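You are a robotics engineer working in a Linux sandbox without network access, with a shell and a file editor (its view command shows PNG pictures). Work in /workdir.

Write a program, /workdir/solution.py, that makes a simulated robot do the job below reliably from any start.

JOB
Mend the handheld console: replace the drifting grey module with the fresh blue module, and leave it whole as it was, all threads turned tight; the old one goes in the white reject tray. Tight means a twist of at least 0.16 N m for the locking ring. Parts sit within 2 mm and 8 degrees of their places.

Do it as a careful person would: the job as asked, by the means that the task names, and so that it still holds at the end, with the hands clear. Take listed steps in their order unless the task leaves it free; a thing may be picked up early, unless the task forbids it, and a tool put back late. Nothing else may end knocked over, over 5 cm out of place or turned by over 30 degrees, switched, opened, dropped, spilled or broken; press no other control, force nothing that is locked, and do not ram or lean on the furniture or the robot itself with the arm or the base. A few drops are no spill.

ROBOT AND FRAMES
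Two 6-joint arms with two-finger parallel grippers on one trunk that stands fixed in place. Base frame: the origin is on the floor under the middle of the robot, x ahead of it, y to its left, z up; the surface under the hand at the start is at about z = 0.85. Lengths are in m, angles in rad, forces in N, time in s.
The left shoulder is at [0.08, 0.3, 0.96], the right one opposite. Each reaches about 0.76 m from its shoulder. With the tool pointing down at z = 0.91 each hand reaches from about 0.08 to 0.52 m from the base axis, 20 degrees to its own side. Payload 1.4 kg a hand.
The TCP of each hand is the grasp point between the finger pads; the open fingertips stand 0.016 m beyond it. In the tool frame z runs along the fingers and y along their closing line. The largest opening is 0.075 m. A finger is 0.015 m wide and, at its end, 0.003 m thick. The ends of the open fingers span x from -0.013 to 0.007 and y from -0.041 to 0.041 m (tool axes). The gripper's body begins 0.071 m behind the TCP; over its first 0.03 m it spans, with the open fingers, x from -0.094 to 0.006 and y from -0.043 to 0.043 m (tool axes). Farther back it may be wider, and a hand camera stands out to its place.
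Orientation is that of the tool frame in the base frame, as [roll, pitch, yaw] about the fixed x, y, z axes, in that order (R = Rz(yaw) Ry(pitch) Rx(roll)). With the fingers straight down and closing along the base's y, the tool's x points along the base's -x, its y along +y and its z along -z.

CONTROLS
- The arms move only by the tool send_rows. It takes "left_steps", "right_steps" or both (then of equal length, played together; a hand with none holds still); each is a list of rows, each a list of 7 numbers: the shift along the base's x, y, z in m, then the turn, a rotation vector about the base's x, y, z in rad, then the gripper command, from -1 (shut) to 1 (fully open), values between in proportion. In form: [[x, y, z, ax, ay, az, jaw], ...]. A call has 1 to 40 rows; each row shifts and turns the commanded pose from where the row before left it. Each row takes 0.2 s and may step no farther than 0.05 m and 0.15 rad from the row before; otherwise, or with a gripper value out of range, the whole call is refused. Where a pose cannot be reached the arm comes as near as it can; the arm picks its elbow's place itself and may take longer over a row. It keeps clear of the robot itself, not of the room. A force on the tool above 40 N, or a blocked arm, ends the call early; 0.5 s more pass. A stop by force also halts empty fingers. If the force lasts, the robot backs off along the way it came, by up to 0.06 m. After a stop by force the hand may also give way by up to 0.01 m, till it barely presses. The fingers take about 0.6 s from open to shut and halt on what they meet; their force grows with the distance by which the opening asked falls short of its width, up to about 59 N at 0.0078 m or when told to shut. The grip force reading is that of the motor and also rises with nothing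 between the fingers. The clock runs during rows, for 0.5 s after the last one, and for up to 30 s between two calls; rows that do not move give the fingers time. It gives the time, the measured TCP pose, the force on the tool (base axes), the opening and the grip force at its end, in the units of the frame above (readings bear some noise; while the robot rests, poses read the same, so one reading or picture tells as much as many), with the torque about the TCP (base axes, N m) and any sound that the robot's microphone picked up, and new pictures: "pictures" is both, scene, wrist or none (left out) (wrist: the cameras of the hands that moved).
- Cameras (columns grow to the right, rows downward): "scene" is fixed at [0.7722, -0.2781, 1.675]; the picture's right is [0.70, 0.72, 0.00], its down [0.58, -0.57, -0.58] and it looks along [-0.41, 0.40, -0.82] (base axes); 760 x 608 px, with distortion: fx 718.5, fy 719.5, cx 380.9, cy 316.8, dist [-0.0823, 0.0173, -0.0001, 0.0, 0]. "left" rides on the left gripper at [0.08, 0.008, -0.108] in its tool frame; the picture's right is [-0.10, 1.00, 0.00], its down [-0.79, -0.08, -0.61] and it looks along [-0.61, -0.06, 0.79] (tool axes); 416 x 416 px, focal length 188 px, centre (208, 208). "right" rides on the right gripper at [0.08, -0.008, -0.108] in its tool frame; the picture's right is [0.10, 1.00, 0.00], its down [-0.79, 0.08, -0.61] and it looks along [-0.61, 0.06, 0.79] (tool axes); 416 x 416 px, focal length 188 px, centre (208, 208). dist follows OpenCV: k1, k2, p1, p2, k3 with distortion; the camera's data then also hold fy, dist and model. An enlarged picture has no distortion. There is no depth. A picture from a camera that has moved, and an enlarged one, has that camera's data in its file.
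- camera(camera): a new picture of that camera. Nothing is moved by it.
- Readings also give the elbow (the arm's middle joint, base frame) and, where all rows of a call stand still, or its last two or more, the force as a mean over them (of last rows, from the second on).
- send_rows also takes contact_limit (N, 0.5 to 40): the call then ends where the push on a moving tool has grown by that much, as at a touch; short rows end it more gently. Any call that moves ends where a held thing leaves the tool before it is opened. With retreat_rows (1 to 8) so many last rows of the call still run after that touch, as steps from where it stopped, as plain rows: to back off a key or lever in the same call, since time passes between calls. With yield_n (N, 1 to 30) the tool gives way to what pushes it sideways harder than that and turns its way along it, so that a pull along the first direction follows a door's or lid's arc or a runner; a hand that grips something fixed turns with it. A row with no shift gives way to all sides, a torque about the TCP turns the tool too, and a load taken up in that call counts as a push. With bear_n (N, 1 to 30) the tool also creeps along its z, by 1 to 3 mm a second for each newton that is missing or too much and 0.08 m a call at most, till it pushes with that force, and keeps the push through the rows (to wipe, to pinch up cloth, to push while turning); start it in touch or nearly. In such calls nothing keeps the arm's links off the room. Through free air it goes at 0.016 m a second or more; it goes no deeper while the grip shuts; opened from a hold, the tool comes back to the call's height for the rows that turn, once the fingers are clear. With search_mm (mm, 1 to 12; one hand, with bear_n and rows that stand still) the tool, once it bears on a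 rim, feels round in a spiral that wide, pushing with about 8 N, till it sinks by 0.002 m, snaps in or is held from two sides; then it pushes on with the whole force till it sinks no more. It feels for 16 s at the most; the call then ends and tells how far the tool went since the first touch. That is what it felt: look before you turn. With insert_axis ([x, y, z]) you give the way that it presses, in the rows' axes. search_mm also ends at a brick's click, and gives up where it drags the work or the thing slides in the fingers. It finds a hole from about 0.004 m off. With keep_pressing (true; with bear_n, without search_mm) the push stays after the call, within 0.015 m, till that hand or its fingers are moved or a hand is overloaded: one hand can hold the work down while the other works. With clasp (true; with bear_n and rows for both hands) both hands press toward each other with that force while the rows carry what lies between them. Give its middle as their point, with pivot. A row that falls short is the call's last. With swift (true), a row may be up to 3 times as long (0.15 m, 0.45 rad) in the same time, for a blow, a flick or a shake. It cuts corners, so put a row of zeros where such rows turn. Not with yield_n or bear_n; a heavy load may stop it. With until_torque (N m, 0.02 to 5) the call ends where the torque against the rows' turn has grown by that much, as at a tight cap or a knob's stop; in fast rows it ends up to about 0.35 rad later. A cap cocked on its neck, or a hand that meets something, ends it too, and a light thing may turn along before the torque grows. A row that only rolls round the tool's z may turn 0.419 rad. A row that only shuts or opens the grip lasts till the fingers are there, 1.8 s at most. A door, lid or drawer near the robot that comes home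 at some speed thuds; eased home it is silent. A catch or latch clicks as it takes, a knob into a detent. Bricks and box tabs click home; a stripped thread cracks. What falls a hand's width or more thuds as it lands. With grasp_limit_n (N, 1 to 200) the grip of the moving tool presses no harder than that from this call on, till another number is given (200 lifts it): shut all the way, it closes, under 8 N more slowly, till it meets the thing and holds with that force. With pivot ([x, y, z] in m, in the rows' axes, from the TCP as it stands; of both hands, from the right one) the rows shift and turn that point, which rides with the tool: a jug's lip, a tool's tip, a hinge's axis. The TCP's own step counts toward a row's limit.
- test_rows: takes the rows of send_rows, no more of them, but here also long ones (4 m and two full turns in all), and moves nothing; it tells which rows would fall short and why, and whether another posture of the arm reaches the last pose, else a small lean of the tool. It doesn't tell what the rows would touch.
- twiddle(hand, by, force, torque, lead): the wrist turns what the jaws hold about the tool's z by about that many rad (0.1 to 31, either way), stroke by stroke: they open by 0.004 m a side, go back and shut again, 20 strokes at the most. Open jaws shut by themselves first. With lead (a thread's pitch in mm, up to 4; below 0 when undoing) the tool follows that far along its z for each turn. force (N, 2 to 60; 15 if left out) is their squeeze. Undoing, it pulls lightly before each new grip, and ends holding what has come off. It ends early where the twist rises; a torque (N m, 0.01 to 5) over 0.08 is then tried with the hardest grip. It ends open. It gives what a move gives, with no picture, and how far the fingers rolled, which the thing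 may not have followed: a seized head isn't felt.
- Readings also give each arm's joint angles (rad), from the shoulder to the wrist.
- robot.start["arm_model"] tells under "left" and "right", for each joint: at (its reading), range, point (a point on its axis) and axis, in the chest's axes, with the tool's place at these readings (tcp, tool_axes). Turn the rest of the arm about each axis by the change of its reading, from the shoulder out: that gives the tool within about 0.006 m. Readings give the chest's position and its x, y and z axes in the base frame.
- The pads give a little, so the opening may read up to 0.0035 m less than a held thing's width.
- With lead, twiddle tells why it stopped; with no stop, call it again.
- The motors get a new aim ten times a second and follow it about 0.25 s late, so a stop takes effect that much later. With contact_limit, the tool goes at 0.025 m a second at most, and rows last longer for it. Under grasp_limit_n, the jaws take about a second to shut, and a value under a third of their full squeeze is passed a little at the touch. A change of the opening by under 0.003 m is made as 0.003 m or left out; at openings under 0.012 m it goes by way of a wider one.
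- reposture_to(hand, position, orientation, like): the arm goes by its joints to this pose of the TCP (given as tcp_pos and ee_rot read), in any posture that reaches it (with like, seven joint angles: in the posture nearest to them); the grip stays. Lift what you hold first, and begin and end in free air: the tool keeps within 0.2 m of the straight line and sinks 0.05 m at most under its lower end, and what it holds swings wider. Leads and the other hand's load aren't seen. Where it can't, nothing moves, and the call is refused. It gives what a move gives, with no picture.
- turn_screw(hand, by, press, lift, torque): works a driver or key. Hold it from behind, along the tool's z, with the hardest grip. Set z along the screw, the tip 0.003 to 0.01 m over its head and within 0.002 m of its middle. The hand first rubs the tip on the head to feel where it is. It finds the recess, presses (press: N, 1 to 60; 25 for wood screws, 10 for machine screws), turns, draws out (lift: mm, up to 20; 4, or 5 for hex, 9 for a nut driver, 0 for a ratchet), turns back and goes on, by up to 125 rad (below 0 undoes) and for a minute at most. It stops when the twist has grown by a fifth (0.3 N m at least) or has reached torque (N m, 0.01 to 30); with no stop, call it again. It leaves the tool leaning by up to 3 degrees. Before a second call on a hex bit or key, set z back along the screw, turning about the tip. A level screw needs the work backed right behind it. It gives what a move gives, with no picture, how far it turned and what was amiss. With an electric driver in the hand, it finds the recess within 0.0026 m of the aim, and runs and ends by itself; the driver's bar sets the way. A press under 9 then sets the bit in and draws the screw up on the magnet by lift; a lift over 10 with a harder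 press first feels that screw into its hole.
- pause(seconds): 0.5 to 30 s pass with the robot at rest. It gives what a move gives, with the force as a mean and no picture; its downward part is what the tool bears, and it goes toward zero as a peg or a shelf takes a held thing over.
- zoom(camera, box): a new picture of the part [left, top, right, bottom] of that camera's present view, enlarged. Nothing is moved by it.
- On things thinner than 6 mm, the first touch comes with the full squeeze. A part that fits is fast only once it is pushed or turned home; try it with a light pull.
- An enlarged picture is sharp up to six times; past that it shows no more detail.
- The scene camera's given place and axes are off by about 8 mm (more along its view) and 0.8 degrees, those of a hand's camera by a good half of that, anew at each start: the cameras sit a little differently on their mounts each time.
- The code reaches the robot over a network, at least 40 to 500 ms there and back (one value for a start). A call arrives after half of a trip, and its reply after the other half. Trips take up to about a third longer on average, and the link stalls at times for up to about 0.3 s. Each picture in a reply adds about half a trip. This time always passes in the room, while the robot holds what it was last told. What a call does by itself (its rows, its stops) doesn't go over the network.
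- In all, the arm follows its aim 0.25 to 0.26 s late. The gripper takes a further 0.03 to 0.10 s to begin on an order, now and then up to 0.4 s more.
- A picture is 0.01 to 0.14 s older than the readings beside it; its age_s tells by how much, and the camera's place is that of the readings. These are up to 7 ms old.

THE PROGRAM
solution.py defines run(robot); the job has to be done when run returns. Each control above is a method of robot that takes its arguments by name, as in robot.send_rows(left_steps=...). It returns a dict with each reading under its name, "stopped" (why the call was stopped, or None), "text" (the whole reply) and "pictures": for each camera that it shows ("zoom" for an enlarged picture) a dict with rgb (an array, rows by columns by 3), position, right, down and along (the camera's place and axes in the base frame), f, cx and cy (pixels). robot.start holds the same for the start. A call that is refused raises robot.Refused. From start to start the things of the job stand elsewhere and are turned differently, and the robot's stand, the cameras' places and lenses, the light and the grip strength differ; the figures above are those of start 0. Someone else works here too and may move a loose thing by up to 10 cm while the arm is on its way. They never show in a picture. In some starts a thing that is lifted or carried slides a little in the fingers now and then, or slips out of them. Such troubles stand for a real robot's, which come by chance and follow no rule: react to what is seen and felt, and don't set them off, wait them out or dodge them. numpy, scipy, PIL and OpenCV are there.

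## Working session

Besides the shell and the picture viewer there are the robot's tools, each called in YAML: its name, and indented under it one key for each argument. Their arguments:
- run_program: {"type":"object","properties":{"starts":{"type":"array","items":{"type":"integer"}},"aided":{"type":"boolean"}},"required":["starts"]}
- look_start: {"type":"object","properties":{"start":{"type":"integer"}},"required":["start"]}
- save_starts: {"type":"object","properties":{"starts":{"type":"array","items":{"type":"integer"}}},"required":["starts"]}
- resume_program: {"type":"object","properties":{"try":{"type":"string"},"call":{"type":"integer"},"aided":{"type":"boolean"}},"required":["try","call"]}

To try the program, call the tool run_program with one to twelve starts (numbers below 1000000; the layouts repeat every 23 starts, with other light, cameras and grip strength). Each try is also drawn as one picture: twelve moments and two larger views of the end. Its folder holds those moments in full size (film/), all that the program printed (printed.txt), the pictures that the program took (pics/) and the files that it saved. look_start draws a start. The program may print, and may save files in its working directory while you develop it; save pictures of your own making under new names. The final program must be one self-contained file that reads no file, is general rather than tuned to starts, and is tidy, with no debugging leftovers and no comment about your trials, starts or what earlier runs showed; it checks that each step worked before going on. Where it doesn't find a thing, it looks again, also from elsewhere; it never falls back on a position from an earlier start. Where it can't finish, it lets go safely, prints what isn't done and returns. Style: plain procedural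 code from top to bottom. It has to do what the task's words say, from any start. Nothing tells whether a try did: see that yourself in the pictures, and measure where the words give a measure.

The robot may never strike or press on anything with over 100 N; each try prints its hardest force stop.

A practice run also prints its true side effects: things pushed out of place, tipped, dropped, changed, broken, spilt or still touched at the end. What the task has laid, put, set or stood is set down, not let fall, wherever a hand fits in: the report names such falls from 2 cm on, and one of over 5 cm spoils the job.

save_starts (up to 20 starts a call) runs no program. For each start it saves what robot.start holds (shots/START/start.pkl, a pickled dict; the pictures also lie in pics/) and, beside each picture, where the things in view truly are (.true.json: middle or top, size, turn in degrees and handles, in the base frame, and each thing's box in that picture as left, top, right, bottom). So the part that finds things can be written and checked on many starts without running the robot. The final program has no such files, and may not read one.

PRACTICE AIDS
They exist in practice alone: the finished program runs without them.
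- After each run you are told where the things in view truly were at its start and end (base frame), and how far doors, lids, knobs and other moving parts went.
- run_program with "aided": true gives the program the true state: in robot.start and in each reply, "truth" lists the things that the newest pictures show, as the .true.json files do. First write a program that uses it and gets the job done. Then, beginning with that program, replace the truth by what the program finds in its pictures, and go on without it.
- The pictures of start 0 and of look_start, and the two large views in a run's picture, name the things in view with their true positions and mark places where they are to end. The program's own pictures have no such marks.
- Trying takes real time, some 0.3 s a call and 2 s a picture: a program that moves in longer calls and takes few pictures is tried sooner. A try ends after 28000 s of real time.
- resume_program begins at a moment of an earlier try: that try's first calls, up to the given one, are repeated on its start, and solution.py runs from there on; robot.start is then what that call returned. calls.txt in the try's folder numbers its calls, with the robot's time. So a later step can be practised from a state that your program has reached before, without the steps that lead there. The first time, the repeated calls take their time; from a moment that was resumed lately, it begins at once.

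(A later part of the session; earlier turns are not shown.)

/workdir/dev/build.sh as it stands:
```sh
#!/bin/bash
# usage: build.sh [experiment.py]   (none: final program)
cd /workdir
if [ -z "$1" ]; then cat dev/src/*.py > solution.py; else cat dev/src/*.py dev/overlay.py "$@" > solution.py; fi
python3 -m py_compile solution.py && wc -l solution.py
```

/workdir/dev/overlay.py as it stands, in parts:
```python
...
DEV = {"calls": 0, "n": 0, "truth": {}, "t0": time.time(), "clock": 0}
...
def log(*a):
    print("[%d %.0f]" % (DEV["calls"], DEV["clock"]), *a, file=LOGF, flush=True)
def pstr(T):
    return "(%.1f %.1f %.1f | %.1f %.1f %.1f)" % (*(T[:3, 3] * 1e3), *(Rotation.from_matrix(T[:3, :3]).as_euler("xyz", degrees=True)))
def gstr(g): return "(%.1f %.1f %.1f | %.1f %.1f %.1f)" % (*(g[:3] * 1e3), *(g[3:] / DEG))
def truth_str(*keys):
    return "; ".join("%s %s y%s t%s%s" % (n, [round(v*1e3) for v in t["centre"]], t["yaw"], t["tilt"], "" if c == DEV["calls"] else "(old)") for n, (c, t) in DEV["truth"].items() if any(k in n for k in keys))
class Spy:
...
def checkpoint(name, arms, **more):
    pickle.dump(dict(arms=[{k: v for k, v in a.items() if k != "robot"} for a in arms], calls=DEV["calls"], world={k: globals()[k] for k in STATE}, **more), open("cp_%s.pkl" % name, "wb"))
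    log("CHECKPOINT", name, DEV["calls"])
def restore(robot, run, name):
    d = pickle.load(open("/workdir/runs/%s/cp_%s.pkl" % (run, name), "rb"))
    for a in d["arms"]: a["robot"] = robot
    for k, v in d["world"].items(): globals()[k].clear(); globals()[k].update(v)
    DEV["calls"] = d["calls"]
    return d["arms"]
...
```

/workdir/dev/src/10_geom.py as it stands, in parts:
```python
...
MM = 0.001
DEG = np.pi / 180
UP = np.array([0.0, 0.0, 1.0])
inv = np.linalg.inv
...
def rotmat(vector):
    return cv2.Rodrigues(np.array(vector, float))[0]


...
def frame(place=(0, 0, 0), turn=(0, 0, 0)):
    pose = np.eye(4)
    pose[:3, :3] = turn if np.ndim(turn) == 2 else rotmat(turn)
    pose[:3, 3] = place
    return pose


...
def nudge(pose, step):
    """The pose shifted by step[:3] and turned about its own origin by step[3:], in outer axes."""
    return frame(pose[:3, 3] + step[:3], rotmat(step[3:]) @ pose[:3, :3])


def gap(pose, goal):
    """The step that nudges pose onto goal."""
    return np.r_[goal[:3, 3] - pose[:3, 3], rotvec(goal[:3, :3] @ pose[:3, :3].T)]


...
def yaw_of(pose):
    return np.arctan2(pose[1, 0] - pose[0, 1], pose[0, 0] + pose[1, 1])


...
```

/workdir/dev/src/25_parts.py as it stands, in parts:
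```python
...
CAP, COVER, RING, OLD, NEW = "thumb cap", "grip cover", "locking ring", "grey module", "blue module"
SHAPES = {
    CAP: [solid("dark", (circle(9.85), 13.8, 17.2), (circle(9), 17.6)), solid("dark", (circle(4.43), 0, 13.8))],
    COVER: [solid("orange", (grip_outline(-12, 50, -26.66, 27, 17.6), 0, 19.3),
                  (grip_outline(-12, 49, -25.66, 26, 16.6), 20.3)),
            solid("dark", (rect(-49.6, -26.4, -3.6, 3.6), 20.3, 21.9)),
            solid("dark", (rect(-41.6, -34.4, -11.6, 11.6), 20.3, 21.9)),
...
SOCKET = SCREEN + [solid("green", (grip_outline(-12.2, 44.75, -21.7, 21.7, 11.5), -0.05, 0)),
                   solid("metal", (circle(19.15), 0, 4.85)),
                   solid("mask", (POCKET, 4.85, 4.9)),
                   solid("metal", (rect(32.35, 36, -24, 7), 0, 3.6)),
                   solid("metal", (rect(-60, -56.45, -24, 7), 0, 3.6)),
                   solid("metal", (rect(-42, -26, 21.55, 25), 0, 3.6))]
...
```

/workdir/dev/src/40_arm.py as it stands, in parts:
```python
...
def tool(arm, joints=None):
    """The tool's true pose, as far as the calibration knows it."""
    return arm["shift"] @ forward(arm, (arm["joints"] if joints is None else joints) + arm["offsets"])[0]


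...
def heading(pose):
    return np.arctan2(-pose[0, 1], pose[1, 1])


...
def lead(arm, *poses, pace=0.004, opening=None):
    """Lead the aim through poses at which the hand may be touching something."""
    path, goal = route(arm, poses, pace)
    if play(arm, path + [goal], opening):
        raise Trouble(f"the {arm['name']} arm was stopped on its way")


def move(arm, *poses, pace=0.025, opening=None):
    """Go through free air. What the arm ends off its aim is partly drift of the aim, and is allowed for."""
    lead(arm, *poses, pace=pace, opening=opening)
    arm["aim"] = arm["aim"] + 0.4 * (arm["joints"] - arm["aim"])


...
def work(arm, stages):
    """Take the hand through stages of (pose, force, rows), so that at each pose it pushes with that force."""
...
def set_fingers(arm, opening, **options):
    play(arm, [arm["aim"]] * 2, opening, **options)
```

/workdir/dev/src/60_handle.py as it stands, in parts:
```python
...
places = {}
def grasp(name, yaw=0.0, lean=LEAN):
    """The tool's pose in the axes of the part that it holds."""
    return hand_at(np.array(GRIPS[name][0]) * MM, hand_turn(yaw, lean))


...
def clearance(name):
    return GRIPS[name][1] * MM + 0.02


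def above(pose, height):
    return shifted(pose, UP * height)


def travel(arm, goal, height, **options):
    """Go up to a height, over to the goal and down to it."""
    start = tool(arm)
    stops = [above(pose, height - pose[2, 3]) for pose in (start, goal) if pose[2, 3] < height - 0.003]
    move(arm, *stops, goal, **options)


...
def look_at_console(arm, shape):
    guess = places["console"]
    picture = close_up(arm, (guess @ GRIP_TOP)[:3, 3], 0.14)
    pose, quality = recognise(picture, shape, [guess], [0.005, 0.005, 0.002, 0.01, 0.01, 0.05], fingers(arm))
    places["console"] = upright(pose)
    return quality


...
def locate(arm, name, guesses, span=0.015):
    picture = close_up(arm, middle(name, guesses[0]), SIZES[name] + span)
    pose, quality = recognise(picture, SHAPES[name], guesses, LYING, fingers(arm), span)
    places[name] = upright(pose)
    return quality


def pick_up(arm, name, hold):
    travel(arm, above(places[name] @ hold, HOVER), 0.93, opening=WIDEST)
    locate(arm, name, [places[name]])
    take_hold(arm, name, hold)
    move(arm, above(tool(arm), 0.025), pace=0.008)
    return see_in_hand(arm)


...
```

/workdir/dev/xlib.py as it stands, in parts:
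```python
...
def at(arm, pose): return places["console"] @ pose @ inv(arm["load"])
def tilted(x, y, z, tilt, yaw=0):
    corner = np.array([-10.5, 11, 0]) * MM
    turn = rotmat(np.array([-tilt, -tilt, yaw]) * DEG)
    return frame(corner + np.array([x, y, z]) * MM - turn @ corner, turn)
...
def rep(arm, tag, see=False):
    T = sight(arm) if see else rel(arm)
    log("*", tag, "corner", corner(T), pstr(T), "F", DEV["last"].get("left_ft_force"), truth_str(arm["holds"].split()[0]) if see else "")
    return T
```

```bash
cd /workdir; cat dev/src/50_look.py dev/src/60_handle.py dev/src/65_fetch.py
```

```text
# ---------------------------------------------------------------- looking

def as_picture(shot, pose):
    rgb, centre = shot["rgb"], np.array([shot["cx"], shot["cy"]])
    if "dist" in shot:
        lens = [np.array([[shot["f"], 0, shot["cx"]], [0, fy, shot["cy"]], [0, 0, 1]]) for fy in (shot["fy"], shot["f"])]
        rgb = cv2.undistort(rgb, lens[0], np.array(shot["dist"], float), None, lens[1])
    smooth = cv2.GaussianBlur(rgb.astype(np.float32), (0, 0), 0.7)
    return {"smooth": smooth, "pose": pose, "f": shot["f"], "centre": centre}


def overview(robot):
    shot = robot.camera(camera="scene")["pictures"]["scene"]
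    return as_picture(shot, camera_pose(shot))


def wide_view(arm):
    return as_picture(arm["robot"].camera(camera=arm["name"])["pictures"][arm["name"]], tool(arm) @ arm["mount"])


def close_up(arm, point, size):
    """An enlarged picture from the hand's camera that spans size about this point."""
    view = dict(arm["lens"], pose=tool(arm) @ arm["mount"])
    depth = max(apply(inv(view["pose"]), point)[2], 0.05)
    half = int(np.clip(size * view["f"] / depth / 2, view["size"] / 12 + 1, view["size"] / 2))
    x, y = map(int, np.clip(project(view, point), half, view["size"] - half))
    reply = arm["robot"].zoom(camera=arm["name"], box=[x - half, y - half, x + half, y + half])
    return as_picture(reply["pictures"]["zoom"], view["pose"])


def fingers(arm):
    """The solids with which the hand hides things from its camera."""
    one = placed(frame([0, arm["width"] / 2, 0]), FINGER)
    return placed(tool(arm), one + placed(np.diag([1.0, -1, 1, 1]), one))


def patches(picture, colour, z, threshold=0.5):
    """The middle and the area of each patch of this colour, taken to lie at height z."""
    mask = cv2.morphologyEx((colour_map(picture, colour) > threshold).astype(np.uint8), cv2.MORPH_CLOSE, np.ones((3, 3)))
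    found = []
    for contour in cv2.findContours(mask, cv2.RETR_EXTERNAL, cv2.CHAIN_APPROX_SIMPLE)[0]:
        pixels = cv2.convexHull(contour)[:, 0] + 0.5
        if len(pixels) > 2 and rays(picture, pixels)[:, 2].max() < -0.1:
            outline = np.float32([on_level(picture, pixel, z)[:2] / MM for pixel in pixels])
            middle, sides, _ = cv2.minAreaRect(outline)
            found.append((np.r_[np.array(middle) * MM, z], np.sort(sides) * MM))
    return found


# ---------------------------------------------------------------- calibrating a hand on the console

TABLE = 0.85
BOARD = TABLE + 0.014
GRIP_TOP = frame([-12 * MM, 0, 20 * MM])
CALIBRATION_VIEWS = ((0, 20, 0), (-50, 28, -50), (0, 38, 0), (45, 30, 45), (0, 28, -50), (0, 28, 50))


def solve_calibration(arm, mount, views, guess):
    """Find the joints' offsets, the camera's mount and the grip's pose that explain the views best."""
    doubt = np.r_[0.003, 0.015, 0.015, 0.03, 0.02, 0.06, [0.004] * 3, [0.006] * 3, 0.1, 0.1, 0.5]
    noise = np.array([0.0005, 0.0005, 0.0005, 0.005, 0.005, 0.003])

    def grip(unknowns):
        return nudge(guess, np.r_[unknowns[12:14], 0, 0, 0, unknowns[14]])

    def misses(unknowns):
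        seen = [forward(arm, joints + unknowns[:6])[0] @ nudge(mount, unknowns[6:12]) @ pose for joints, pose in views]
        return np.r_[np.concatenate([gap(grip(unknowns) @ GRIP_TOP, pose @ GRIP_TOP) / noise for pose in seen]),
                     unknowns / doubt]

    best = least_squares(misses, np.zeros(15), x_scale=doubt).x
    arm["offsets"], arm["mount"] = best[:6], nudge(mount, best[6:12])
    return grip(best)


def calibrate(arm, shape, grip):
    """Look at one grip of the console from several sides. Gives its pose as this arm then has it."""
    mount, views = arm["mount"], []
    for yaw, lean, toward in np.array(CALIBRATION_VIEWS) * DEG:
        spot = (grip @ GRIP_TOP)[:3, 3]
        pose = hand_at(spot + UP * 0.06, hand_turn(yaw, lean, toward))
        if joints_for(arm, pose) is None:
            continue
        move(arm, pose, opening=WIDEST)
        picture = close_up(arm, spot, 0.14 if views else 0.19)
        guesses = [nudge(grip, [0, 0, z, 0, 0, turn * DEG]) for z in (0, -0.008, 0.008) for turn in range(-9, 10, 3)]
        seen, quality = recognise(picture, shape, guesses, [0.01] * 3 + [0.05] * 3, fingers(arm), 0.04)
        if quality > 0.7:
            views.append((arm["joints"], inv(picture["pose"]) @ seen))
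            grip = solve_calibration(arm, mount, views, grip)
    if len(views) < 3:
        raise Trouble("the console was not seen well enough")
    return grip


def grips_in(picture):
    """The console's pose from its two orange grips, or None."""
    grips = [middle for middle, sides in patches(picture, "orange", BOARD + 0.015)
             if 0.035 < sides[0] < 0.1 and 0.08 < sides[1] < 0.14]
    pairs = [(abs(norm(a - b) - 0.182), a, b) for a in grips for b in grips if a[1] > b[1]]
    if not pairs or min(pairs, key=lambda pair: pair[0])[0] > 0.03:
        return None
    _, left, right = min(pairs, key=lambda pair: pair[0])
    turn = UP * np.arctan2(right[0] - left[0], left[1] - right[1])
    return frame([*(left + right)[:2] / 2, BOARD], turn) @ frame([0.012, 0.091, 0])

# ---------------------------------------------------------------- handling parts

LEAN = 14 * DEG
HOVER = 0.04
GRIPS = {   # where the pads go on each part, and how wide it is there, in mm
    CAP: ((0, 0, 15.5), 19.7),
    COVER: ((-12, 0, 14), 53.7),
    RING: ((0, 0, 12.5), 45),
    OLD: ((0, 0, 15), 19),
    NEW: ((0, 0, 15), 19),
}
SIZES = {CAP: 0.05, COVER: 0.14, RING: 0.08, OLD: 0.05, NEW: 0.05}
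LYING = [0.005, 0.005, 0.002, 0.02, 0.02, 0.1]

places = {}


def grasp(name, yaw=0.0, lean=LEAN):
    """The tool's pose in the axes of the part that it holds."""
    return hand_at(np.array(GRIPS[name][0]) * MM, hand_turn(yaw, lean))


def middle(name, pose):
    return apply(pose, np.array(GRIPS[name][0]) * MM * [1, 1, 0.7])


def clearance(name):
    return GRIPS[name][1] * MM + 0.02


def above(pose, height):
    return shifted(pose, UP * height)


def travel(arm, goal, height, **options):
    """Go up to a height, over to the goal and down to it."""
    start = tool(arm)
    stops = [above(pose, height - pose[2, 3]) for pose in (start, goal) if pose[2, 3] < height - 0.003]
    move(arm, *stops, goal, **options)


def hold_console(right):
    """Press the console onto the table with the shut fingers on its screen."""
    tip = apply(places["console"], np.array([-7, -116, 3 + 6]) * MM)
    poses = [hand_at(tip, hand_turn(-10 * DEG, lean * DEG, 65 * DEG)) for lean in (25, 29, 33, 37)]
    pose = next((pose for pose in poses if joints_for(right, above(pose, 0.055)) is not None), poses[-1])
    travel(right, above(pose, 0.02), 0.93, opening=0)
    lead(right, above(pose, -0.002))
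    right["touch"] = right["aim"]
    play(right, ramp(right["aim"], loaded(right, right["aim"], -24 * UP), 8))


def release_console(right):
    play(right, ramp(right["aim"], right["touch"], 8))
    move(right, above(tool(right), 0.02), pace=0.005)
    rest(right)


def rest(arm):
    side = 1 if arm["name"] == "left" else -1
    travel(arm, hand_at(np.array([0.36, 0.3 * side, 0.96]), hand_turn(0, 20 * DEG)), 0.93)


def see_in_hand(arm):
    """Measure how the part lies between the fingers. Tells whether it is there."""
    name = arm["holds"]
    guess = tool(arm) @ arm["load"]
    picture = close_up(arm, middle(name, guess), SIZES[name])
    pose, quality, _ = fit([picture], SHAPES[name], guess, [0.002] * 3 + [0.05] * 3, fingers(arm), reach=3 * MM)
    arm["load"] = inv(tool(arm)) @ pose
    return quality


def take_hold(arm, name, hold):
    """Lower the open fingers round a part and shut them."""
    move(arm, places[name] @ hold, pace=0.008, opening=clearance(name))
    set_fingers(arm, 0)
    arm["holds"], arm["load"] = name, inv(hold)


def look_at_console(arm, shape):
    guess = places["console"]
    picture = close_up(arm, (guess @ GRIP_TOP)[:3, 3], 0.14)
    pose, quality = recognise(picture, shape, [guess], [0.005, 0.005, 0.002, 0.01, 0.01, 0.05], fingers(arm))
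    places["console"] = upright(pose)
    return quality


def pull_off(arm, name, shape):
    hold = grasp(name)
    travel(arm, above(places["console"] @ SEATS[name] @ hold, HOVER), 0.93, opening=WIDEST)
    look_at_console(arm, shape)
    places[name] = places["console"] @ SEATS[name]
    take_hold(arm, name, hold)
    start = tool(arm)
    for lift in (0.03, 0.04, 0.05):
        play(arm, line(arm, arm["aim"], joints_for(arm, above(start, lift), 0.03), 0.004))
        if tool(arm)[2, 3] - start[2, 3] > lift / 2:
            break
    return see_in_hand(arm)


def set_down(arm, pose):
    name = arm["holds"]
    goal = pose @ inv(arm["load"])
    travel(arm, above(goal, 0.015), max(tool(arm)[2, 3], goal[2, 3] + 0.03))
    lead(arm, above(goal, -0.003))
    places[name] = upright(tool(arm) @ arm["load"], pose[2, 3])
    set_fingers(arm, clearance(name))
    arm["holds"] = None
    move(arm, above(goal, HOVER), pace=0.008)


def locate(arm, name, guesses, span=0.015):
    picture = close_up(arm, middle(name, guesses[0]), SIZES[name] + span)
    pose, quality = recognise(picture, SHAPES[name], guesses, LYING, fingers(arm), span)
    places[name] = upright(pose)
    return quality


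def pick_up(arm, name, hold):
    travel(arm, above(places[name] @ hold, HOVER), 0.93, opening=WIDEST)
    locate(arm, name, [places[name]])
    take_hold(arm, name, hold)
    move(arm, above(tool(arm), 0.025), pace=0.008)
    return see_in_hand(arm)


def ring_pose(angle):
    return places["console"] @ frame(turn=UP * angle) @ grasp(RING)


def swing(arm, first, last, rise=0.0, pace=0.12):
    """Aims that turn the hand about the socket's axis from one angle to another."""
    angles = np.linspace(first, last, int(abs(last - first) / pace) + 2)[1:]
    path = [joints_for(arm, above(ring_pose(angle), rise), 0.03) for angle in [first, *angles]]
    return [within_range(arm, b + FRICTION * np.tanh((b - a) / (0.02 * pace))) for a, b in zip(path, path[1:])]

def can_hold(arm, hold, poses):
    return all(joints_for(arm, above(pose @ hold, rise), 0.045) is not None for pose in poses for rise in (0, HOVER))


def survey(arm, point):
    """A wide picture of the table about this point."""
    side = 1 if arm["name"] == "left" else -1
    for back, lean in ((0.03, 22), (0.05, 26), (0.08, 30), (0.12, 34), (0.2, 40)):
        out = point[:2] - [0.08, 0.3 * side]
        yaw = np.arctan2(out[1], out[0]) / 2
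        pose = hand_at(np.r_[point[:2] - back * out / norm(out), 0.985], hand_turn(yaw, lean * DEG))
        if joints_for(arm, pose) is not None:
            travel(arm, pose, 0.93, opening=WIDEST)
            break
    return wide_view(arm)


def bare_spots(picture, wish, room):
    """Places on the table, nearest to wish first, that have this much room about them along x and y (console axes)."""
    step, console = 0.002, upright(places["console"], TABLE)
    xs, ys = np.meshgrid(np.arange(-0.14, 0.14, step), np.arange(-0.3, 0.42, step), indexing="ij")
    points = apply(console, np.stack([xs, ys, 0 * xs], -1))
    pixels = project(picture, points).astype(np.float32) - 0.5
    top = np.log(cv2.GaussianBlur(cv2.remap(picture["smooth"], pixels, None, cv2.INTER_LINEAR), (0, 0), 1.5) + 20)
    taken = (cv2.morphologyEx(top, cv2.MORPH_GRADIENT, np.ones((5, 5))).max(2) > 0.35) | (top.max(2) < 3.1)
    taken |= (np.abs(xs + 0.012) < 0.052) & (np.abs(ys + 0.091) < 0.12)
    size = np.ones(2 * np.round(np.array(room) / step).astype(int) + 1, np.float32)
    crowding = cv2.filter2D(cv2.copyMakeBorder(taken[1:-1, 1:-1].astype(np.float32), 1, 1, 1, 1, cv2.BORDER_CONSTANT, value=1),
                            -1, size, borderType=cv2.BORDER_REPLICATE)
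    cost = (np.hypot(xs - wish[0], ys - wish[1]) + 0.01 * crowding)[::4, ::4]
    return [frame(points[::4, ::4].reshape(-1, 3)[index], console[:3, :3]) for index in np.argsort(cost, None)[:150]]


def examine(arm, name, spot):
    """Look closely for a part about this spot, however it is turned."""
    side = 1 if arm["name"] == "left" else -1
    bearing = np.arctan2(spot[1] - 0.3 * side, spot[0] - 0.08)
    poses = [hand_at(np.r_[spot[:2], TABLE + 0.07], hand_turn(bearing, lean * DEG)) for lean in (14, 20, 26, 32, 40)]
    pose = next((pose for pose in poses if joints_for(arm, pose) is not None), None)
    if pose is None:
        return 0
    travel(arm, pose, 0.93, opening=WIDEST)
    return locate(arm, name, [frame(np.r_[spot[:2], TABLE], UP * turn * DEG) for turn in range(0, 360, 12)], 0.035)


def fetch_module(arm):
    """Take the fresh module in the hold that fits the socket. Where the hand cannot, it first turns it on the table."""
    if not can_hold(arm, grasp(NEW), [places[NEW]]):
        spot = next(spot for spot in bare_spots(survey(arm, apply(places["console"], [0, 0.17, 0])), (-0.06, 0.2), (0.035, 0.035)))
        plans = ((grasp(NEW, yaw * DEG, lean * DEG), spot @ frame(turn=UP * turn * DEG))
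                 for turn in (0, -30, 30, -60, 60, -80, 80) for lean in (14, 20, 26) for yaw in (0, 180, 90, -90))
        hold, goal = next((hold, goal) for hold, goal in plans
                          if can_hold(arm, hold, [places[NEW], goal]) and can_hold(arm, grasp(NEW), [goal]))
        pick_up(arm, NEW, hold)
        set_down(arm, goal)
    return pick_up(arm, NEW, grasp(NEW))
```

```bash
cd /workdir; for f in dev/overlay.py dev/xlib.py dev/x2_head.txt dev/x2.py dev/x4.py dev/x5.py dev/fm.py; do echo "### $f"; cat $f; done; tail -30 runs/027_start0/log.txt
```

```text
### dev/overlay.py
# ======== development overlay ========
import pickle, os, time, sys
np.set_printoptions(precision=4, suppress=True, linewidth=200)
DEV = {"calls": 0, "n": 0, "truth": {}, "t0": time.time(), "clock": 0}
LOGF = open("log.txt", "w")
def log(*a):
    print("[%d %.0f]" % (DEV["calls"], DEV["clock"]), *a, file=LOGF, flush=True)
def pstr(T):
    return "(%.1f %.1f %.1f | %.1f %.1f %.1f)" % (*(T[:3, 3] * 1e3), *(Rotation.from_matrix(T[:3, :3]).as_euler("xyz", degrees=True)))
def gstr(g): return "(%.1f %.1f %.1f | %.1f %.1f %.1f)" % (*(g[:3] * 1e3), *(g[3:] / DEG))
def truth_str(*keys):
    return "; ".join("%s %s y%s t%s%s" % (n, [round(v*1e3) for v in t["centre"]], t["yaw"], t["tilt"], "" if c == DEV["calls"] else "(old)") for n, (c, t) in DEV["truth"].items() if any(k in n for k in keys))
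class Spy:
    def __init__(self, robot): self.robot, self.start, self.Refused = robot, robot.start, robot.Refused
    def __getattr__(self, name):
        def call(**kw):
            DEV["calls"] += 1
            r = getattr(self.robot, name)(**kw)
            DEV["last"] = r; DEV["clock"] = r.get("clock", DEV["clock"])
            for t in r.get("truth", []) if r.get("pictures") else []:
                if "centre" in t and "tilt" in t: DEV["truth"][t["name"]] = (DEV["calls"], t)
            if name == "send_rows":
                extra = " | ".join(l for l in r["text"].split("\n") if not l.startswith(("clock", "left_", "right_", "chest", "left joints", "right joints")))
                if extra or r["stopped"]: log("   >>", r["stopped"], extra[:300])
            return r
        return call
def draw(pic, T, shape, others=()):
    im = np.ascontiguousarray(np.clip(pic["smooth"][:, :, ::-1], 0, 255).astype(np.uint8))
    e = find_edges(pic, T, shape, others, 2.0)
    if len(e):
        for a, row in zip(project(pic, apply(T, edge_points(shape, e))), e):
            ok = row[8] > 0.3 and abs((row[4:6] - a) @ row[6:8]) < 1.5
            cv2.circle(im, tuple(np.round(a * 16 - 8).astype(int).tolist()), 12, (0, 255, 0) if ok else (255, 0, 255), -1, cv2.LINE_AA, 4)
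    return im
def shape_name(shape):
    for k, v in list(SHAPES.items()) + [(k, v) for k, v in globals().items() if isinstance(v, list) and k.isupper()]:
        if v is shape: return k.replace(" ", "")
    return "shape%d" % len(shape)
def note_fit(kind, pic, shape, T, q, others, guess):
    DEV["n"] += 1; os.makedirs("fits", exist_ok=True); nm = shape_name(shape)
    im = draw(pic, T, shape, others); cv2.putText(im, "%d c%d %s %.2f" % (DEV["n"], DEV["calls"], nm, q), (4, 16), 0, 0.55, (0, 255, 255), 1, cv2.LINE_AA)
    cv2.imwrite("fits/%03d.jpg" % DEV["n"], im, [1, 88])
    pickle.dump(dict(pic={k: (pic[k].astype(np.float16) if k == "smooth" else pic[k]) for k in ("smooth", "pose", "f", "centre")}, shape=nm, T=T, q=q, others=others, guess=guess), open("fits/%03d.pkl" % DEV["n"], "wb")) if DEV.get("keep") else 0
    log("  %s#%d %s q=%.2f %s d%s" % (kind, DEV["n"], nm, q, pstr(T), gstr(gap(guess, T))))
_fit, _recognise = fit, recognise
def fit(pictures, shape, guess, spread, others=(), *a, **k):
    out = _fit(pictures, shape, guess, spread, others, *a, **k)
    if not DEV.get("inner"): note_fit("fit", pictures[-1], shape, out[0], out[1], others, guess)
    return out
def recognise(picture, shape, guesses, spread, others=(), *a, **k):
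    DEV["inner"] = True
    out = _recognise(picture, shape, guesses, spread, others, *a, **k)
    DEV["inner"] = False
    note_fit("rec", picture, shape, out[0], out[1], others, guesses[0])
    return out
_move = move
def move(arm, *poses, **k):
    _move(arm, *poses, **k)
    log("move", arm["name"][0], "within" if k.get("within") else "", (apply(poses[-1], PAD) * 1e3).round(), "err", gstr(gap(poses[-1], tool(arm))), "w", arm["width"])
def checkpoint(name, arms, **more):
    pickle.dump(dict(arms=[{k: v for k, v in a.items() if k != "robot"} for a in arms], calls=DEV["calls"], world={k: globals()[k] for k in STATE}, **more), open("cp_%s.pkl" % name, "wb"))
    log("CHECKPOINT", name, DEV["calls"])
def restore(robot, run, name):
    d = pickle.load(open("/workdir/runs/%s/cp_%s.pkl" % (run, name), "rb"))
    for a in d["arms"]: a["robot"] = robot
    for k, v in d["world"].items(): globals()[k].clear(); globals()[k].update(v)
    DEV["calls"] = d["calls"]
    return d["arms"]
def save_pic(name, pic):
    pickle.dump({k: pic[k] for k in ("smooth", "pose", "f", "centre")}, open(name + ".pkl", "wb"))
### dev/xlib.py
STATE = ["places"]
def sight(arm, shape=None):
    name = arm["holds"]
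    q1 = see_in_hand(arm)
    guess = places["console"]
    picture = close_up(arm, apply(guess, [-0.012, 0, 0]), 0.11)
    others = fingers(arm) + placed(tool(arm) @ arm["load"], SHAPES[name], "mask")
    pose, q2, _ = fit([picture], SOCKET, guess, [0.003, 0.003, 0.001, 0.01, 0.01, 0.03], others, reach=3 * MM)
    places["console"] = pose
    return inv(pose) @ tool(arm) @ arm["load"]
def rel(arm): return inv(places["console"]) @ tool(arm) @ arm["load"]
def at(arm, pose): return places["console"] @ pose @ inv(arm["load"])
def tilted(x, y, z, tilt, yaw=0):
    corner = np.array([-10.5, 11, 0]) * MM
    turn = rotmat(np.array([-tilt, -tilt, yaw]) * DEG)
    return frame(corner + np.array([x, y, z]) * MM - turn @ corner, turn)
def shaken(arm, first, last, count, size=1.6):
    a, b = (joints_for(arm, at(arm, p), 0.03) for p in (first, last))
    return [within_range(arm, q + (-1) ** i * size * SHAKE) for i, q in enumerate(ramp(a, b, count))]
def corner(T): return (apply(T, np.array([-10.5, 11, 0]) * MM) * 1e3 - [-10.5, 11, 0]).round(1)

def rep(arm, tag, see=False):
    T = sight(arm) if see else rel(arm)
    log("*", tag, "corner", corner(T), pstr(T), "F", DEV["last"].get("left_ft_force"), truth_str(arm["holds"].split()[0]) if see else "")
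    return T
### dev/x2_head.txt
    left, right = new_arm(robot, "left"), new_arm(robot, "right")
    for arm in (left, right): rest(arm)
    console = grips_in(overview(robot))
    places["console"] = console = calibrate(left, LEFT_GRIP, console)
    move(left, hand_at(apply(console, [-0.06, 0.17, 0.125]), hand_turn(0, 22 * DEG))); save_pic("wide", wide_view(left))
    seen = calibrate(right, RIGHT_GRIP, console @ RIGHT_STICK)
    right["shift"] = console @ RIGHT_STICK @ inv(seen)
    checkpoint("cal", (left, right))
### dev/x2.py
STATE = ["places"]
def snap(arm): 
    arm["robot"].camera(camera="scene")
def inhand(arm, hold): return gstr(gap(np.eye(4), hold @ arm["load"]))
def run(robot):
    robot = Spy(robot); DEV["keep"] = True
    left, right = restore(robot, "020_start0", "cal"); console = places["console"]
    hold_console(right); log("held", pstr(tool(right)), pads(right), DEV["last"]["right_ft_force"])
    spot = lambda x, y: upright(console @ frame([x, y, 0]), TABLE)
    pull_off(left, CAP, LEFT_GRIP); log("cap", left["width"], inhand(left, grasp(CAP)))
    set_down(left, spot(-0.105, 0.1))
    checkpoint("cap", (left, right))
    pull_off(left, COVER, SHAPES[COVER]); log("cover", left["width"], inhand(left, grasp(COVER)))
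    set_down(left, spot(-0.02, 0.23))
    checkpoint("cover", (left, right))
    lo, hi = -55 * DEG, 35 * DEG
    travel(left, above(ring_pose(0), HOVER), 0.93, opening=WIDEST)
    look_at_console(left, SOCKET + SHAPES[RING])
    move(left, above(ring_pose(lo), HOVER)); move(left, ring_pose(lo), pace=0.008)
    for i in range(10):
        set_fingers(left, 0)
        play(left, swing(left, lo, hi, pace=0.06 if i == 0 else 0.12))
        log("stroke", i, left["width"], left["twist"], gstr(gap(ring_pose(hi), tool(left))))
        if i >= 4:
            z = tool(left)[2, 3]; aim = left["aim"]
            play(left, line(left, aim, joints_for(left, above(ring_pose(hi), 0.018), 0.03), 0.005))
            log("pull", tool(left)[2, 3] - z)
            if tool(left)[2, 3] - z > 0.008: break
            play(left, ramp(left["aim"], aim, 3))
        set_fingers(left, 0.062)
        play(left, swing(left, hi, lo))
        log("back", gstr(gap(ring_pose(lo), tool(left))))
    left["holds"], left["load"] = RING, inv(grasp(RING))
    move(left, above(ring_pose(hi), 0.03), pace=0.008); move(left, above(ring_pose(0), 0.03))
    see_in_hand(left); log("ring", left["width"], inhand(left, grasp(RING)))
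    set_down(left, spot(-0.03, 0.32))
    checkpoint("ring", (left, right))
    pull_off(left, OLD, SOCKET); log("old", left["width"], inhand(left, grasp(OLD)))
    checkpoint("old", (left, right))
    snap(left); log(truth_str("console", "module", "ring"))
    print("done", time.time() - DEV["t0"])
### dev/x4.py
STATE = ["places"]
def snap(arm): arm["robot"].camera(camera="scene")
def inhand(arm, hold): return gstr(gap(np.eye(4), hold @ arm["load"]))
def run(robot):
    robot = Spy(robot); DEV["keep"] = True
    left, right = restore(robot, "023_start0", "old"); console = places["console"]
    release_console(right)
    set_down(left, upright(console @ frame([-0.1, -0.1, 0]), TABLE))
    pic = survey(left, apply(console, [0, 0.17, 0])); save_pic("wide", pic)
    blobs = patches(pic, "blue", TABLE + 0.005, 0.4); log(blobs)
    spot = [m for m, s in blobs if 0.01 < s[1] < 0.05 and m[0] < 0.62][0]
    examine(left, NEW, spot); log(truth_str("blue"))
    fetch_module(left); log("new", left["width"], inhand(left, grasp(NEW)), truth_str("blue"))
    hold_console(right)
    travel(left, above(console @ inv(left["load"]), 0.03), 0.91)
    checkpoint("new", (left, right))
    snap(left); log(truth_str("console", "blue", "grey", "ring"))
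    print("done", time.time() - DEV["t0"])
### dev/x5.py

def run(robot):
    robot = Spy(robot); DEV["keep"] = False
    left, right = restore(robot, "024_start0", "new")
    see_in_hand(left)
    set_down(left, upright(places["console"] @ frame([0.07, 0.1, 0]), TABLE))
    pick_up(left, NEW, grasp(NEW)); log("w", left["width"], gstr(gap(np.eye(4), grasp(NEW) @ left["load"])))
    travel(left, at(left, tilted(3, -3, 16, 4.5)), 0.91)
    checkpoint("new", (left, right))
    rng = np.random.default_rng(0)
    for trial in range(6):
        move(left, at(left, tilted(3, -3, 14, 4.5)), pace=0.008)
        rep(left, "hover", True)
        if trial: left["load"] = inv(tool(left)) @ nudge(tool(left) @ left["load"], np.r_[rng.normal(size=2) * 0.0006, 0, 0, 0, rng.normal() * DEG])
        work(left, [(at(left, tilted(3, -3, 3.3, 4.5)), (0, 0, 0), 5), (at(left, tilted(3, -3, 3.3, 4.5)), (0, 0, -3), 3)]); rep(left, "down")
        work(left, [(at(left, tilted(0, 0, 3.3, 4.5)), (-4, 4, -3), 8)]); rep(left, "slid")
        work(left, [(at(left, tilted(0, 0, 2, 0)), (-3, 3, -4), 8)]); rep(left, "flat")
        work(left, [(at(left, tilted(0, 0, 0, 0)), (0, 0, -6), 4), (at(left, tilted(0, 0, 0, 0)), (0, 0, -14), 6)]); rep(left, "push")
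        work(left, [(at(left, tilted(0, 0, 0, 0)), (0, 0, -1), 6)]); rep(left, "pushed", True)
        lead(left, at(left, tilted(0, 0, 6, 0))); rep(left, "pull")
        lead(left, at(left, tilted(0, 0, 25, 0))); rep(left, "out")
    print("done", time.time() - DEV["t0"])
### dev/fm.py
import sys,cv2,numpy as np,glob
run=sys.argv[1]; ids=sys.argv[2:]
fs=sorted(glob.glob(f'/workdir/runs/{run}/fits/*.jpg'))
if len(ids)==1 and ':' in ids[0]:
    a,b=ids[0].split(':'); fs=fs[int(a or 0):int(b) if b else None]
elif ids: fs=[f'/workdir/runs/{run}/fits/{int(i):03d}.jpg' for i in ids]
ims=[cv2.resize(cv2.imread(f),(416,416)) for f in fs]
cols=min(4,len(ims))
while len(ims)%cols: ims.append(ims[0]*0)
im=np.vstack([np.hstack(ims[i:i+cols]) for i in range(0,len(ims),cols)])
if len(ims)>8: im=cv2.resize(im,None,fx=.75,fy=.75,interpolation=cv2.INTER_AREA)
cv2.imwrite('/tmp/p.png',im)
[178 320]   fit#19 SOCKET q=0.96 (424.6 114.7 863.7 | 0.4 0.3 0.9) d(-1.2 0.6 -0.2 | 0.1 0.1 0.3)
[178 320] * pushed corner [-0.6 -0.2  1.8] (-0.7 -0.3 1.9 | -0.8 -0.1 -0.3) F None fresh blue module [430, 112, 876] y-88.0 t1
[179 323] * pull corner [-0.9 -0.4  5.8] (-0.9 -0.3 5.9 | -0.4 -0.0 0.1) F [-2.4, 0.3, -0.7] 
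[180 324] * out corner [ 0.2 -0.5 26.2] (0.2 -0.5 26.3 | -0.3 -0.1 0.1) F [0.3, 0.4, 0.7] 
[181 326] move l  [427. 113. 895.] err (-0.0 0.2 0.2 | -0.0 0.0 0.1) w 0.0177
[182 326]   fit#20 bluemodule q=0.84 (427.3 112.1 879.8 | -3.5 -4.0 1.6) d(-0.4 0.2 0.3 | 0.6 0.2 0.6)
[183 326]   fit#21 SOCKET q=0.97 (424.7 114.9 864.0 | 0.4 0.3 0.9) d(0.1 0.2 0.3 | -0.0 0.0 0.0)
[183 326] * hover corner [ 2.4 -2.9 14.3] (2.4 -2.8 15.8 | -3.9 -4.3 0.7) F None fresh blue module [433, 110, 890] y-88.0 t5
[184 329] * down corner [ 2.4 -1.9  3.8] (2.4 -1.9 5.4 | -4.2 -4.3 0.1) F [1.5, -1.2, 3.2] 
[185 331] * slid corner [-4.7  2.7  2.5] (-4.8 2.7 4.0 | -4.4 -3.6 -0.0) F [1.9, -3.0, 2.4] 
[186 334] * flat corner [-4.5  2.4  1.5] (-4.5 2.4 1.3 | 0.3 0.9 -0.1) F [3.7, -4.4, 3.5] 
[187 337] * push corner [-3.2  0.8 -0.6] (-3.2 0.8 -0.7 | -0.0 0.6 0.0) F [-0.6, 0.4, 12.9] 
[189 339]   fit#22 bluemodule q=0.62 (423.7 116.0 865.8 | 0.6 0.3 1.2) d(0.8 0.5 -0.0 | 0.5 -0.3 0.2)
[190 339]   fit#23 SOCKET q=0.95 (424.5 115.7 863.6 | 0.4 0.4 1.1) d(-0.2 0.8 -0.4 | 0.1 0.1 0.2)
[190 339] * pushed corner [-0.9  0.3  2.2] (-0.9 0.3 2.1 | 0.1 -0.1 0.1) F None fresh blue module [430, 112, 876] y-89.0 t1
[191 341] * pull corner [ 1.5 -0.7  9.3] (1.5 -0.7 9.4 | -0.5 -0.5 0.2) F [0.1, -0.3, 0.3] 
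[192 343] * out corner [ 0.5  0.3 27. ] (0.6 0.4 27.1 | -0.3 -0.3 0.2) F [2.7, -1.7, 1.4] 
[193 344] move l  [427. 114. 894.] err (0.3 0.9 -0.5 | 0.0 0.1 -0.2) w 0.0177
[194 344]   fit#24 bluemodule q=0.84 (427.9 113.4 878.7 | -4.5 -3.9 0.8) d(0.0 -0.2 -0.0 | -0.4 0.1 -0.3)
[195 344]   fit#25 SOCKET q=0.95 (424.4 115.2 864.0 | 0.4 0.3 1.0) d(-0.1 -0.5 0.4 | -0.1 -0.1 -0.1)
[195 344] * hover corner [ 3.5 -1.7 13. ] (3.3 -1.7 14.7 | -4.8 -4.2 -0.2) F None fresh blue module [434, 111, 889] y-89.0 t6
[196 347] * down corner [ 2.6 -2.   3.9] (2.5 -2.0 5.5 | -4.5 -4.5 0.1) F [-0.9, 2.1, 2.4] 
[197 350] * slid corner [-5.4  4.4  4. ] (-5.4 4.4 5.4 | -3.9 -3.8 0.0) F [2.3, -2.6, 2.3] 
[198 352] * flat corner [-15.8  14.7   5.7] (-15.8 14.7 4.7 | 2.3 2.8 0.2) F [-2.4, 0.6, 4.1] 
[199 355] * push corner [-15.1  11.6   4.3] (-15.1 11.6 3.3 | 2.3 2.8 0.0) F [-1.0, 0.1, 17.2] 
[201 357]   fit#26 bluemodule q=0.89 (411.5 126.6 869.4 | 2.7 2.8 2.6) d(1.3 0.2 -0.1 | 0.1 -0.0 1.4)
[202 357]   fit#27 SOCKET q=0.95 (424.0 113.6 863.0 | 0.4 0.3 0.7) d(-0.5 -1.6 -1.0 | -0.0 -0.0 -0.3)
[202 357] * pushed corner [-12.6  12.8   7.1] (-12.3 13.2 6.2 | 2.3 2.5 1.8) F None fresh blue module [419, 125, 880] y-87.0 t4
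[203 360] * pull corner [1.4 0.  8.2] (1.4 0.0 8.3 | -0.1 -0.4 0.1) F [2.9, -2.8, 1.4] 
[204 361] * out corner [-0.3  1.8 25.4] (-0.2 1.9 25.5 | 0.0 -0.2 0.3) F [-0.1, -0.6, 0.1] 
```

View /workdir/start0/pics/000_scene.png

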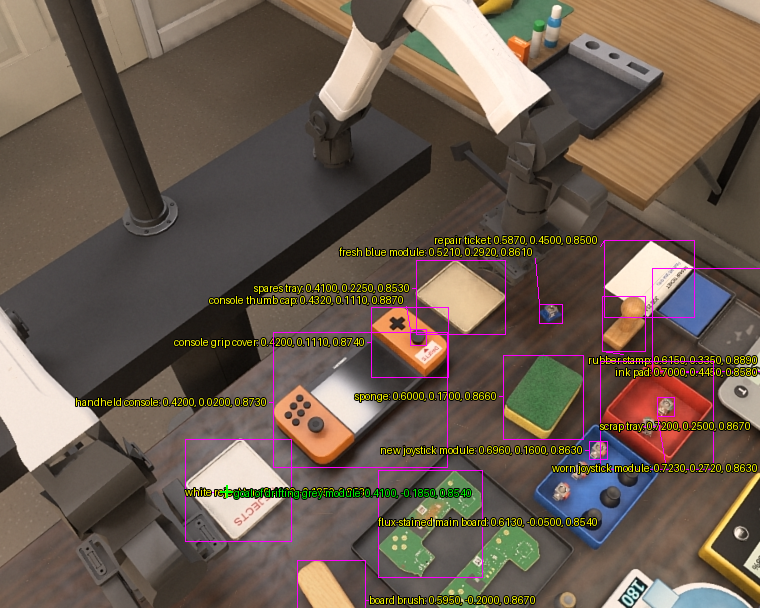

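```bash
cd /workdir; cat > dev/x6.py <<'EOF'

def run(robot):
    robot = Spy(robot); DEV["keep"] = False
    left, right = restore(robot, "027_start0", "new")
    for trial in range(1):
        move(left, at(left, tilted(3, -3, 14, 5.5)), pace=0.008)
        rep(left, "hover", True)
        work(left, [(at(left, tilted(3, -3, 3.3, 5.5)), (0, 0, 0), 5), (at(left, tilted(3, -3, 3.3, 5.5)), (0, 0, -4), 3)]); rep(left, "down")
        work(left, [(at(left, tilted(0, 0, 3.3, 5.5)), (-3, 3, -4), 8)]); rep(left, "slid")
        work(left, [(at(left, tilted(0, 0, 2, 0)), (-2, 2, -5), 8)]); rep(left, "flat")
        for f in (8, 14, 18, 22, 26, 30, 34):
            work(left, [(at(left, tilted(0, 0, 0, 0)), (0, 0, -f), 4)]); rep(left, "push %d" % f)
        work(left, [(at(left, tilted(0, 0, 0, 0)), (0, 0, -1), 10)]); rep(left, "pushed", True)
        lead(left, at(left, tilted(0, 0, 6, 0))); rep(left, "pull", True)
        lead(left, at(left, tilted(0, 0, 25, 0))); rep(left, "out")
    print("done", time.time() - DEV["t0"])
EOF
dev/build.sh dev/xlib.py dev/x6.py
```

```text
985 solution.py
```

resume_program:
  try: "027_start0"
  call: 132
  aided: true

```text
start 0: the program ran to its end; ended at 280 s after 20 calls; force stops 0; side effects: handheld is still touched; handheld new is still touched; picture: runs/028_start0/film.png
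truly, at the start (base frame, m): fresh blue module middle [0.521, 0.292, 0.861], turned 77.0 degrees; console grip cover middle [0.42, 0.111, 0.874], turned -90.0 degrees; console thumb cap middle [0.432, 0.111, 0.887], turned -90.0 degrees; white reject tray top [0.41, -0.185, 0.854], turned -90.0 degrees; spares tray middle [0.41, 0.225, 0.853], turned -90.0 degrees; white reject tray middle [0.41, -0.185, 0.853], turned -90.0 degrees; rubber stamp middle [0.615, 0.335, 0.889], turned -90.0 degrees; board brush middle [0.595, -0.2, 0.867], turned -10.0 degrees; repair ticket middle [0.587, 0.45, 0.85], turned -90.0 degrees; sponge middle [0.6, 0.17, 0.866]; handheld console middle [0.42, 0.02, 0.873], turned -90.0 degrees; ink pad middle [0.7, 0.445, 0.858], turned -90.0 degrees; flux-stained main board middle [0.613, -0.05, 0.854], turned -90.0 degrees; scrap tray middle [0.72, 0.25, 0.867], turned -90.0 degrees; worn joystick module middle [0.723, 0.272, 0.863], turned -90.0 degrees; new joystick module middle [0.696, 0.16, 0.863], turned -90.0 degrees
truly, at the end (base frame, m): fresh blue module middle [0.432, 0.111, 0.876], turned -90.0 degrees; locking ring middle [0.403, 0.427, 0.858], turned -31.0 degrees; console grip cover middle [0.401, 0.338, 0.86], turned -90.0 degrees; console thumb cap middle [0.326, 0.211, 0.859], turned -90.0 degrees; drifting grey module middle [0.332, 0.009, 0.861], turned -89.0 degrees; white reject tray top [0.41, -0.185, 0.854], turned -90.0 degrees; handheld console middle [0.42, 0.021, 0.873], turned -90.0 degrees; spares tray middle [0.41, 0.225, 0.853], turned -90.0 degrees; white reject tray middle [0.41, -0.185, 0.853], turned -90.0 degrees; sponge middle [0.6, 0.17, 0.866]; flux-stained main board middle [0.613,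 -0.05, 0.854], turned -90.0 degrees; board tray middle [0.655, -0.05, 0.856], turned -90.0 degrees; board brush middle [0.595, -0.2, 0.867], turned -10.0 degrees; new joystick module middle [0.696, 0.122, 0.863], turned -90.0 degrees; new joystick module middle [0.696, 0.084, 0.863], turned -90.0 degrees; new joystick module middle [0.696, 0.16, 0.863], turned -90.0 degrees
done 46.83669114112854
```

```bash
cd /workdir; cat runs/028_start0/log.txt | cut -c1-200
```

```text
[133 252] move l  [428. 112. 896.] err (0.9 -0.2 -0.5 | 0.1 -0.2 0.1) w 0.0177
[134 252]   fit#1 bluemodule q=0.85 (429.6 110.5 880.7 | -5.5 -5.6 0.5) d(-0.2 0.0 0.1 | -0.0 0.1 -0.1)
[135 252]   fit#2 SOCKET q=0.95 (426.7 113.9 864.1 | 0.2 0.2 0.4) d(0.9 0.3 -0.9 | 0.2 0.2 0.1)
[135 252] * hover corner [ 2.9 -3.3 14.4] (2.8 -3.3 16.6 | -5.6 -5.8 0.2) F None fresh blue module [435, 108, 891] y-90.0 t8
[136 256] * down corner [ 1.7 -2.2  3.4] (1.6 -2.1 5.4 | -5.5 -5.3 0.2) F [3.2, -1.9, 5.8] 
[137 258] * slid corner [-4.   2.6 -0.4] (-4.1 2.6 1.4 | -5.1 -4.9 0.1) F [1.1, -2.7, 1.3] 
[138 261] * flat corner [-4.   1.9  0.9] (-4.0 1.9 0.7 | 0.1 0.8 -0.2) F [0.5, 0.0, 3.9] 
[139 262] * push 8 corner [-2.6 -0.1  0.3] (-2.7 -0.1 0.2 | -0.1 0.7 -0.2) F [2.4, -1.2, 8.9] 
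[140 264] * push 14 corner [-3.3  0.1 -0.5] (-3.3 0.1 -0.7 | 0.2 0.7 0.0) F [-0.1, 0.4, 12.3] 
[141 266] * push 18 corner [-3.7 -0.  -1.6] (-3.8 -0.1 -1.8 | 0.2 0.7 -0.3) F [-2.8, 2.2, 15.7] 
[142 267]    >> None heard: snap
[142 267] * push 22 corner [-3.5  0.9 -3. ] (-3.5 0.9 -3.2 | 0.3 1.0 -0.2) F [-0.2, -1.1, 20.7] 
[143 269] * push 26 corner [-5.2  2.3 -4.5] (-5.3 2.3 -4.8 | 0.5 1.1 -0.3) F [-1.0, 0.5, 21.9] 
[144 271] * push 30 corner [-6.3  2.4 -6.7] (-6.4 2.4 -7.2 | 0.7 1.6 -0.3) F [1.8, -1.7, 26.7] 
[145 272] * push 34 corner [ -7.4   3.4 -10. ] (-7.5 3.3 -10.6 | 1.1 2.1 -0.3) F [0.9, -1.2, 27.0] 
[147 275]   fit#3 bluemodule q=0.50 (425.2 114.2 864.7 | 0.5 -0.6 0.5) d(0.4 0.1 0.0 | 0.2 -1.1 0.5)
[148 275]   fit#4 SOCKET q=0.96 (426.1 114.1 863.9 | 0.3 0.3 0.5) d(-0.7 0.3 -0.2 | 0.2 0.1 0.1)
[148 275] * pushed corner [-0.9  0.1  0.6] (-0.9 0.1 0.8 | 0.2 -0.9 0.0) F None fresh blue module [431, 111, 875] y-89.0 t0
[150 278]   fit#5 bluemodule q=0.50 (425.3 114.7 865.0 | 1.1 -0.1 0.8) d(0.1 0.1 0.0 | 0.5 -0.6 0.4)
[151 278]   fit#6 SOCKET q=0.95 (426.3 114.5 864.0 | 0.4 0.3 0.5) d(0.2 0.4 0.1 | 0.0 0.0 0.0)
[151 278] * pull corner [-1.   0.2  1. ] (-0.9 0.2 0.9 | 0.8 -0.4 0.3) F None fresh blue module [431, 111, 875] y-90.0 t0
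[152 280] * out corner [-1.9  0.8  3. ] (-1.9 0.8 2.6 | 1.1 1.4 0.3) F [-3.5, 1.2, -11.3] 
```

```bash
cd /workdir; cat > dev/x7.py <<'EOF'
def rtilt(x, y, z, tilt, yaw=0):
    low = np.array([-19.5, 0, 0]) * MM
    turn = rotmat(np.array([0, -tilt, 0]) * DEG)
    return frame(low + np.array([x, y, z]) * MM - turn @ low, turn @ rotmat(UP * yaw * DEG))
def run(robot):
    robot = Spy(robot); DEV["keep"] = False
    left, right = restore(robot, "027_start0", "new")
    move(left, at(left, tilted(3, -3, 14, 5.5)), pace=0.008)
    rep(left, "hover", True)
    work(left, [(at(left, tilted(3, -3, 3.3, 5.5)), (0, 0, 0), 5), (at(left, tilted(3, -3, 3.3, 5.5)), (0, 0, -4), 3),
                (at(left, tilted(0, 0, 3.3, 5.5)), (-3, 3, -4), 8), (at(left, tilted(0, 0, 2, 0)), (-2, 2, -5), 8)]); rep(left, "flat")
    work(left, [(at(left, tilted(0, 0, 0, 0)), (0, 0, -28), 12)]); rep(left, "push")
    work(left, [(at(left, tilted(0, 0, 0, 0)), (0, 0, 0), 10)]); rep(left, "pushed")
    set_fingers(left, clearance(NEW)); left["holds"] = None
    move(left, above(tool(left), 0.03), pace=0.008)
    look_at_console(left, SOCKET + SHAPES[NEW])
    locate(left, NEW, [places["console"]]); log("module", pstr(inv(places["console"]) @ places[NEW]), truth_str("blue"))
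    places[RING] = frame(places[RING][:3, 3], places["console"][:3, :3])
    pick_up(left, RING, grasp(RING)); log("ring w", left["width"], gstr(gap(np.eye(4), grasp(RING) @ left["load"])))
    left["load"] = inv(tool(left)) @ nudge(tool(left) @ left["load"], np.r_[0, 0, 0, UP * (heading(tool(left)) - yaw_of(tool(left) @ left["load"]))])
    travel(left, at(left, frame([0, 0, 0.03])), 0.92)
    checkpoint("ring", (left, right))
    rng = np.random.default_rng(0)
    for trial, (dx, dy) in enumerate([(0, 0), (1, 0), (0, 1), (-1.5, 0), (0, -2)]):
        move(left, at(left, rtilt(dx, dy, 12, 0)), pace=0.008)
        rep(left, "hover %s %s" % (dx, dy), True)
        work(left, [(at(left, rtilt(dx, dy, 3, 0)), (0, 0, 0), 5), (at(left, rtilt(dx, dy, 3, 0)), (0, 0, -4), 3)]); rep(left, "down")
        work(left, [(at(left, rtilt(dx, dy, 3, 0)), (0, 0, -1), 3)]); rep(left, "light", True)
        lead(left, at(left, rtilt(dx, dy, 12, 0))); rep(left, "out")
    print("done", time.time() - DEV["t0"])
EOF
dev/build.sh dev/xlib.py dev/x7.py
```

```text
999 solution.py
```

resume_program:
  try: "027_start0"
  call: 132
  aided: true

```text
start 0: the program ran to its end; ended at 323 s after 57 calls; force stops 0; side effects: handheld is still touched; handheld ring is still touched; picture: runs/029_start0/film.png
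truly, at the start (base frame, m): fresh blue module middle [0.521, 0.292, 0.861], turned 77.0 degrees; console grip cover middle [0.42, 0.111, 0.874], turned -90.0 degrees; console thumb cap middle [0.432, 0.111, 0.887], turned -90.0 degrees; white reject tray top [0.41, -0.185, 0.854], turned -90.0 degrees; spares tray middle [0.41, 0.225, 0.853], turned -90.0 degrees; white reject tray middle [0.41, -0.185, 0.853], turned -90.0 degrees; rubber stamp middle [0.615, 0.335, 0.889], turned -90.0 degrees; board brush middle [0.595, -0.2, 0.867], turned -10.0 degrees; repair ticket middle [0.587, 0.45, 0.85], turned -90.0 degrees; sponge middle [0.6, 0.17, 0.866]; handheld console middle [0.42, 0.02, 0.873], turned -90.0 degrees; ink pad middle [0.7, 0.445, 0.858], turned -90.0 degrees; flux-stained main board middle [0.613, -0.05, 0.854], turned -90.0 degrees; scrap tray middle [0.72, 0.25, 0.867], turned -90.0 degrees; worn joystick module middle [0.723, 0.272, 0.863], turned -90.0 degrees; new joystick module middle [0.696, 0.16, 0.863], turned -90.0 degrees
truly, at the end (base frame, m): fresh blue module middle [0.432, 0.111, 0.875], turned -90.0 degrees; locking ring middle [0.433, 0.11, 0.887], turned -30.0 degrees; console grip cover middle [0.401, 0.338, 0.86], turned -90.0 degrees; drifting grey module middle [0.332, 0.009, 0.861], turned -89.0 degrees; white reject tray top [0.41, -0.185, 0.854], turned -90.0 degrees; handheld console middle [0.42, 0.021, 0.873], turned -90.0 degrees; spares tray middle [0.41, 0.225, 0.853], turned -90.0 degrees; white reject tray middle [0.41, -0.185, 0.853], turned -90.0 degrees; sponge middle [0.6, 0.17, 0.866]; flux-stained main board middle [0.613, -0.05, 0.854], turned -90.0 degrees; board tray middle [0.655, -0.05, 0.856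], turned -90.0 degrees; board brush middle [0.595, -0.2, 0.867], turned -10.0 degrees; new joystick module middle [0.696, 0.122, 0.863], turned -90.0 degrees; new joystick module middle [0.696, 0.084, 0.863], turned -90.0 degrees; new joystick module middle [0.696, 0.16, 0.863], turned -90.0 degrees; unsoldered main board middle [0.701, -0.05, 0.854], turned -90.0 degrees
done 84.86189293861389
```

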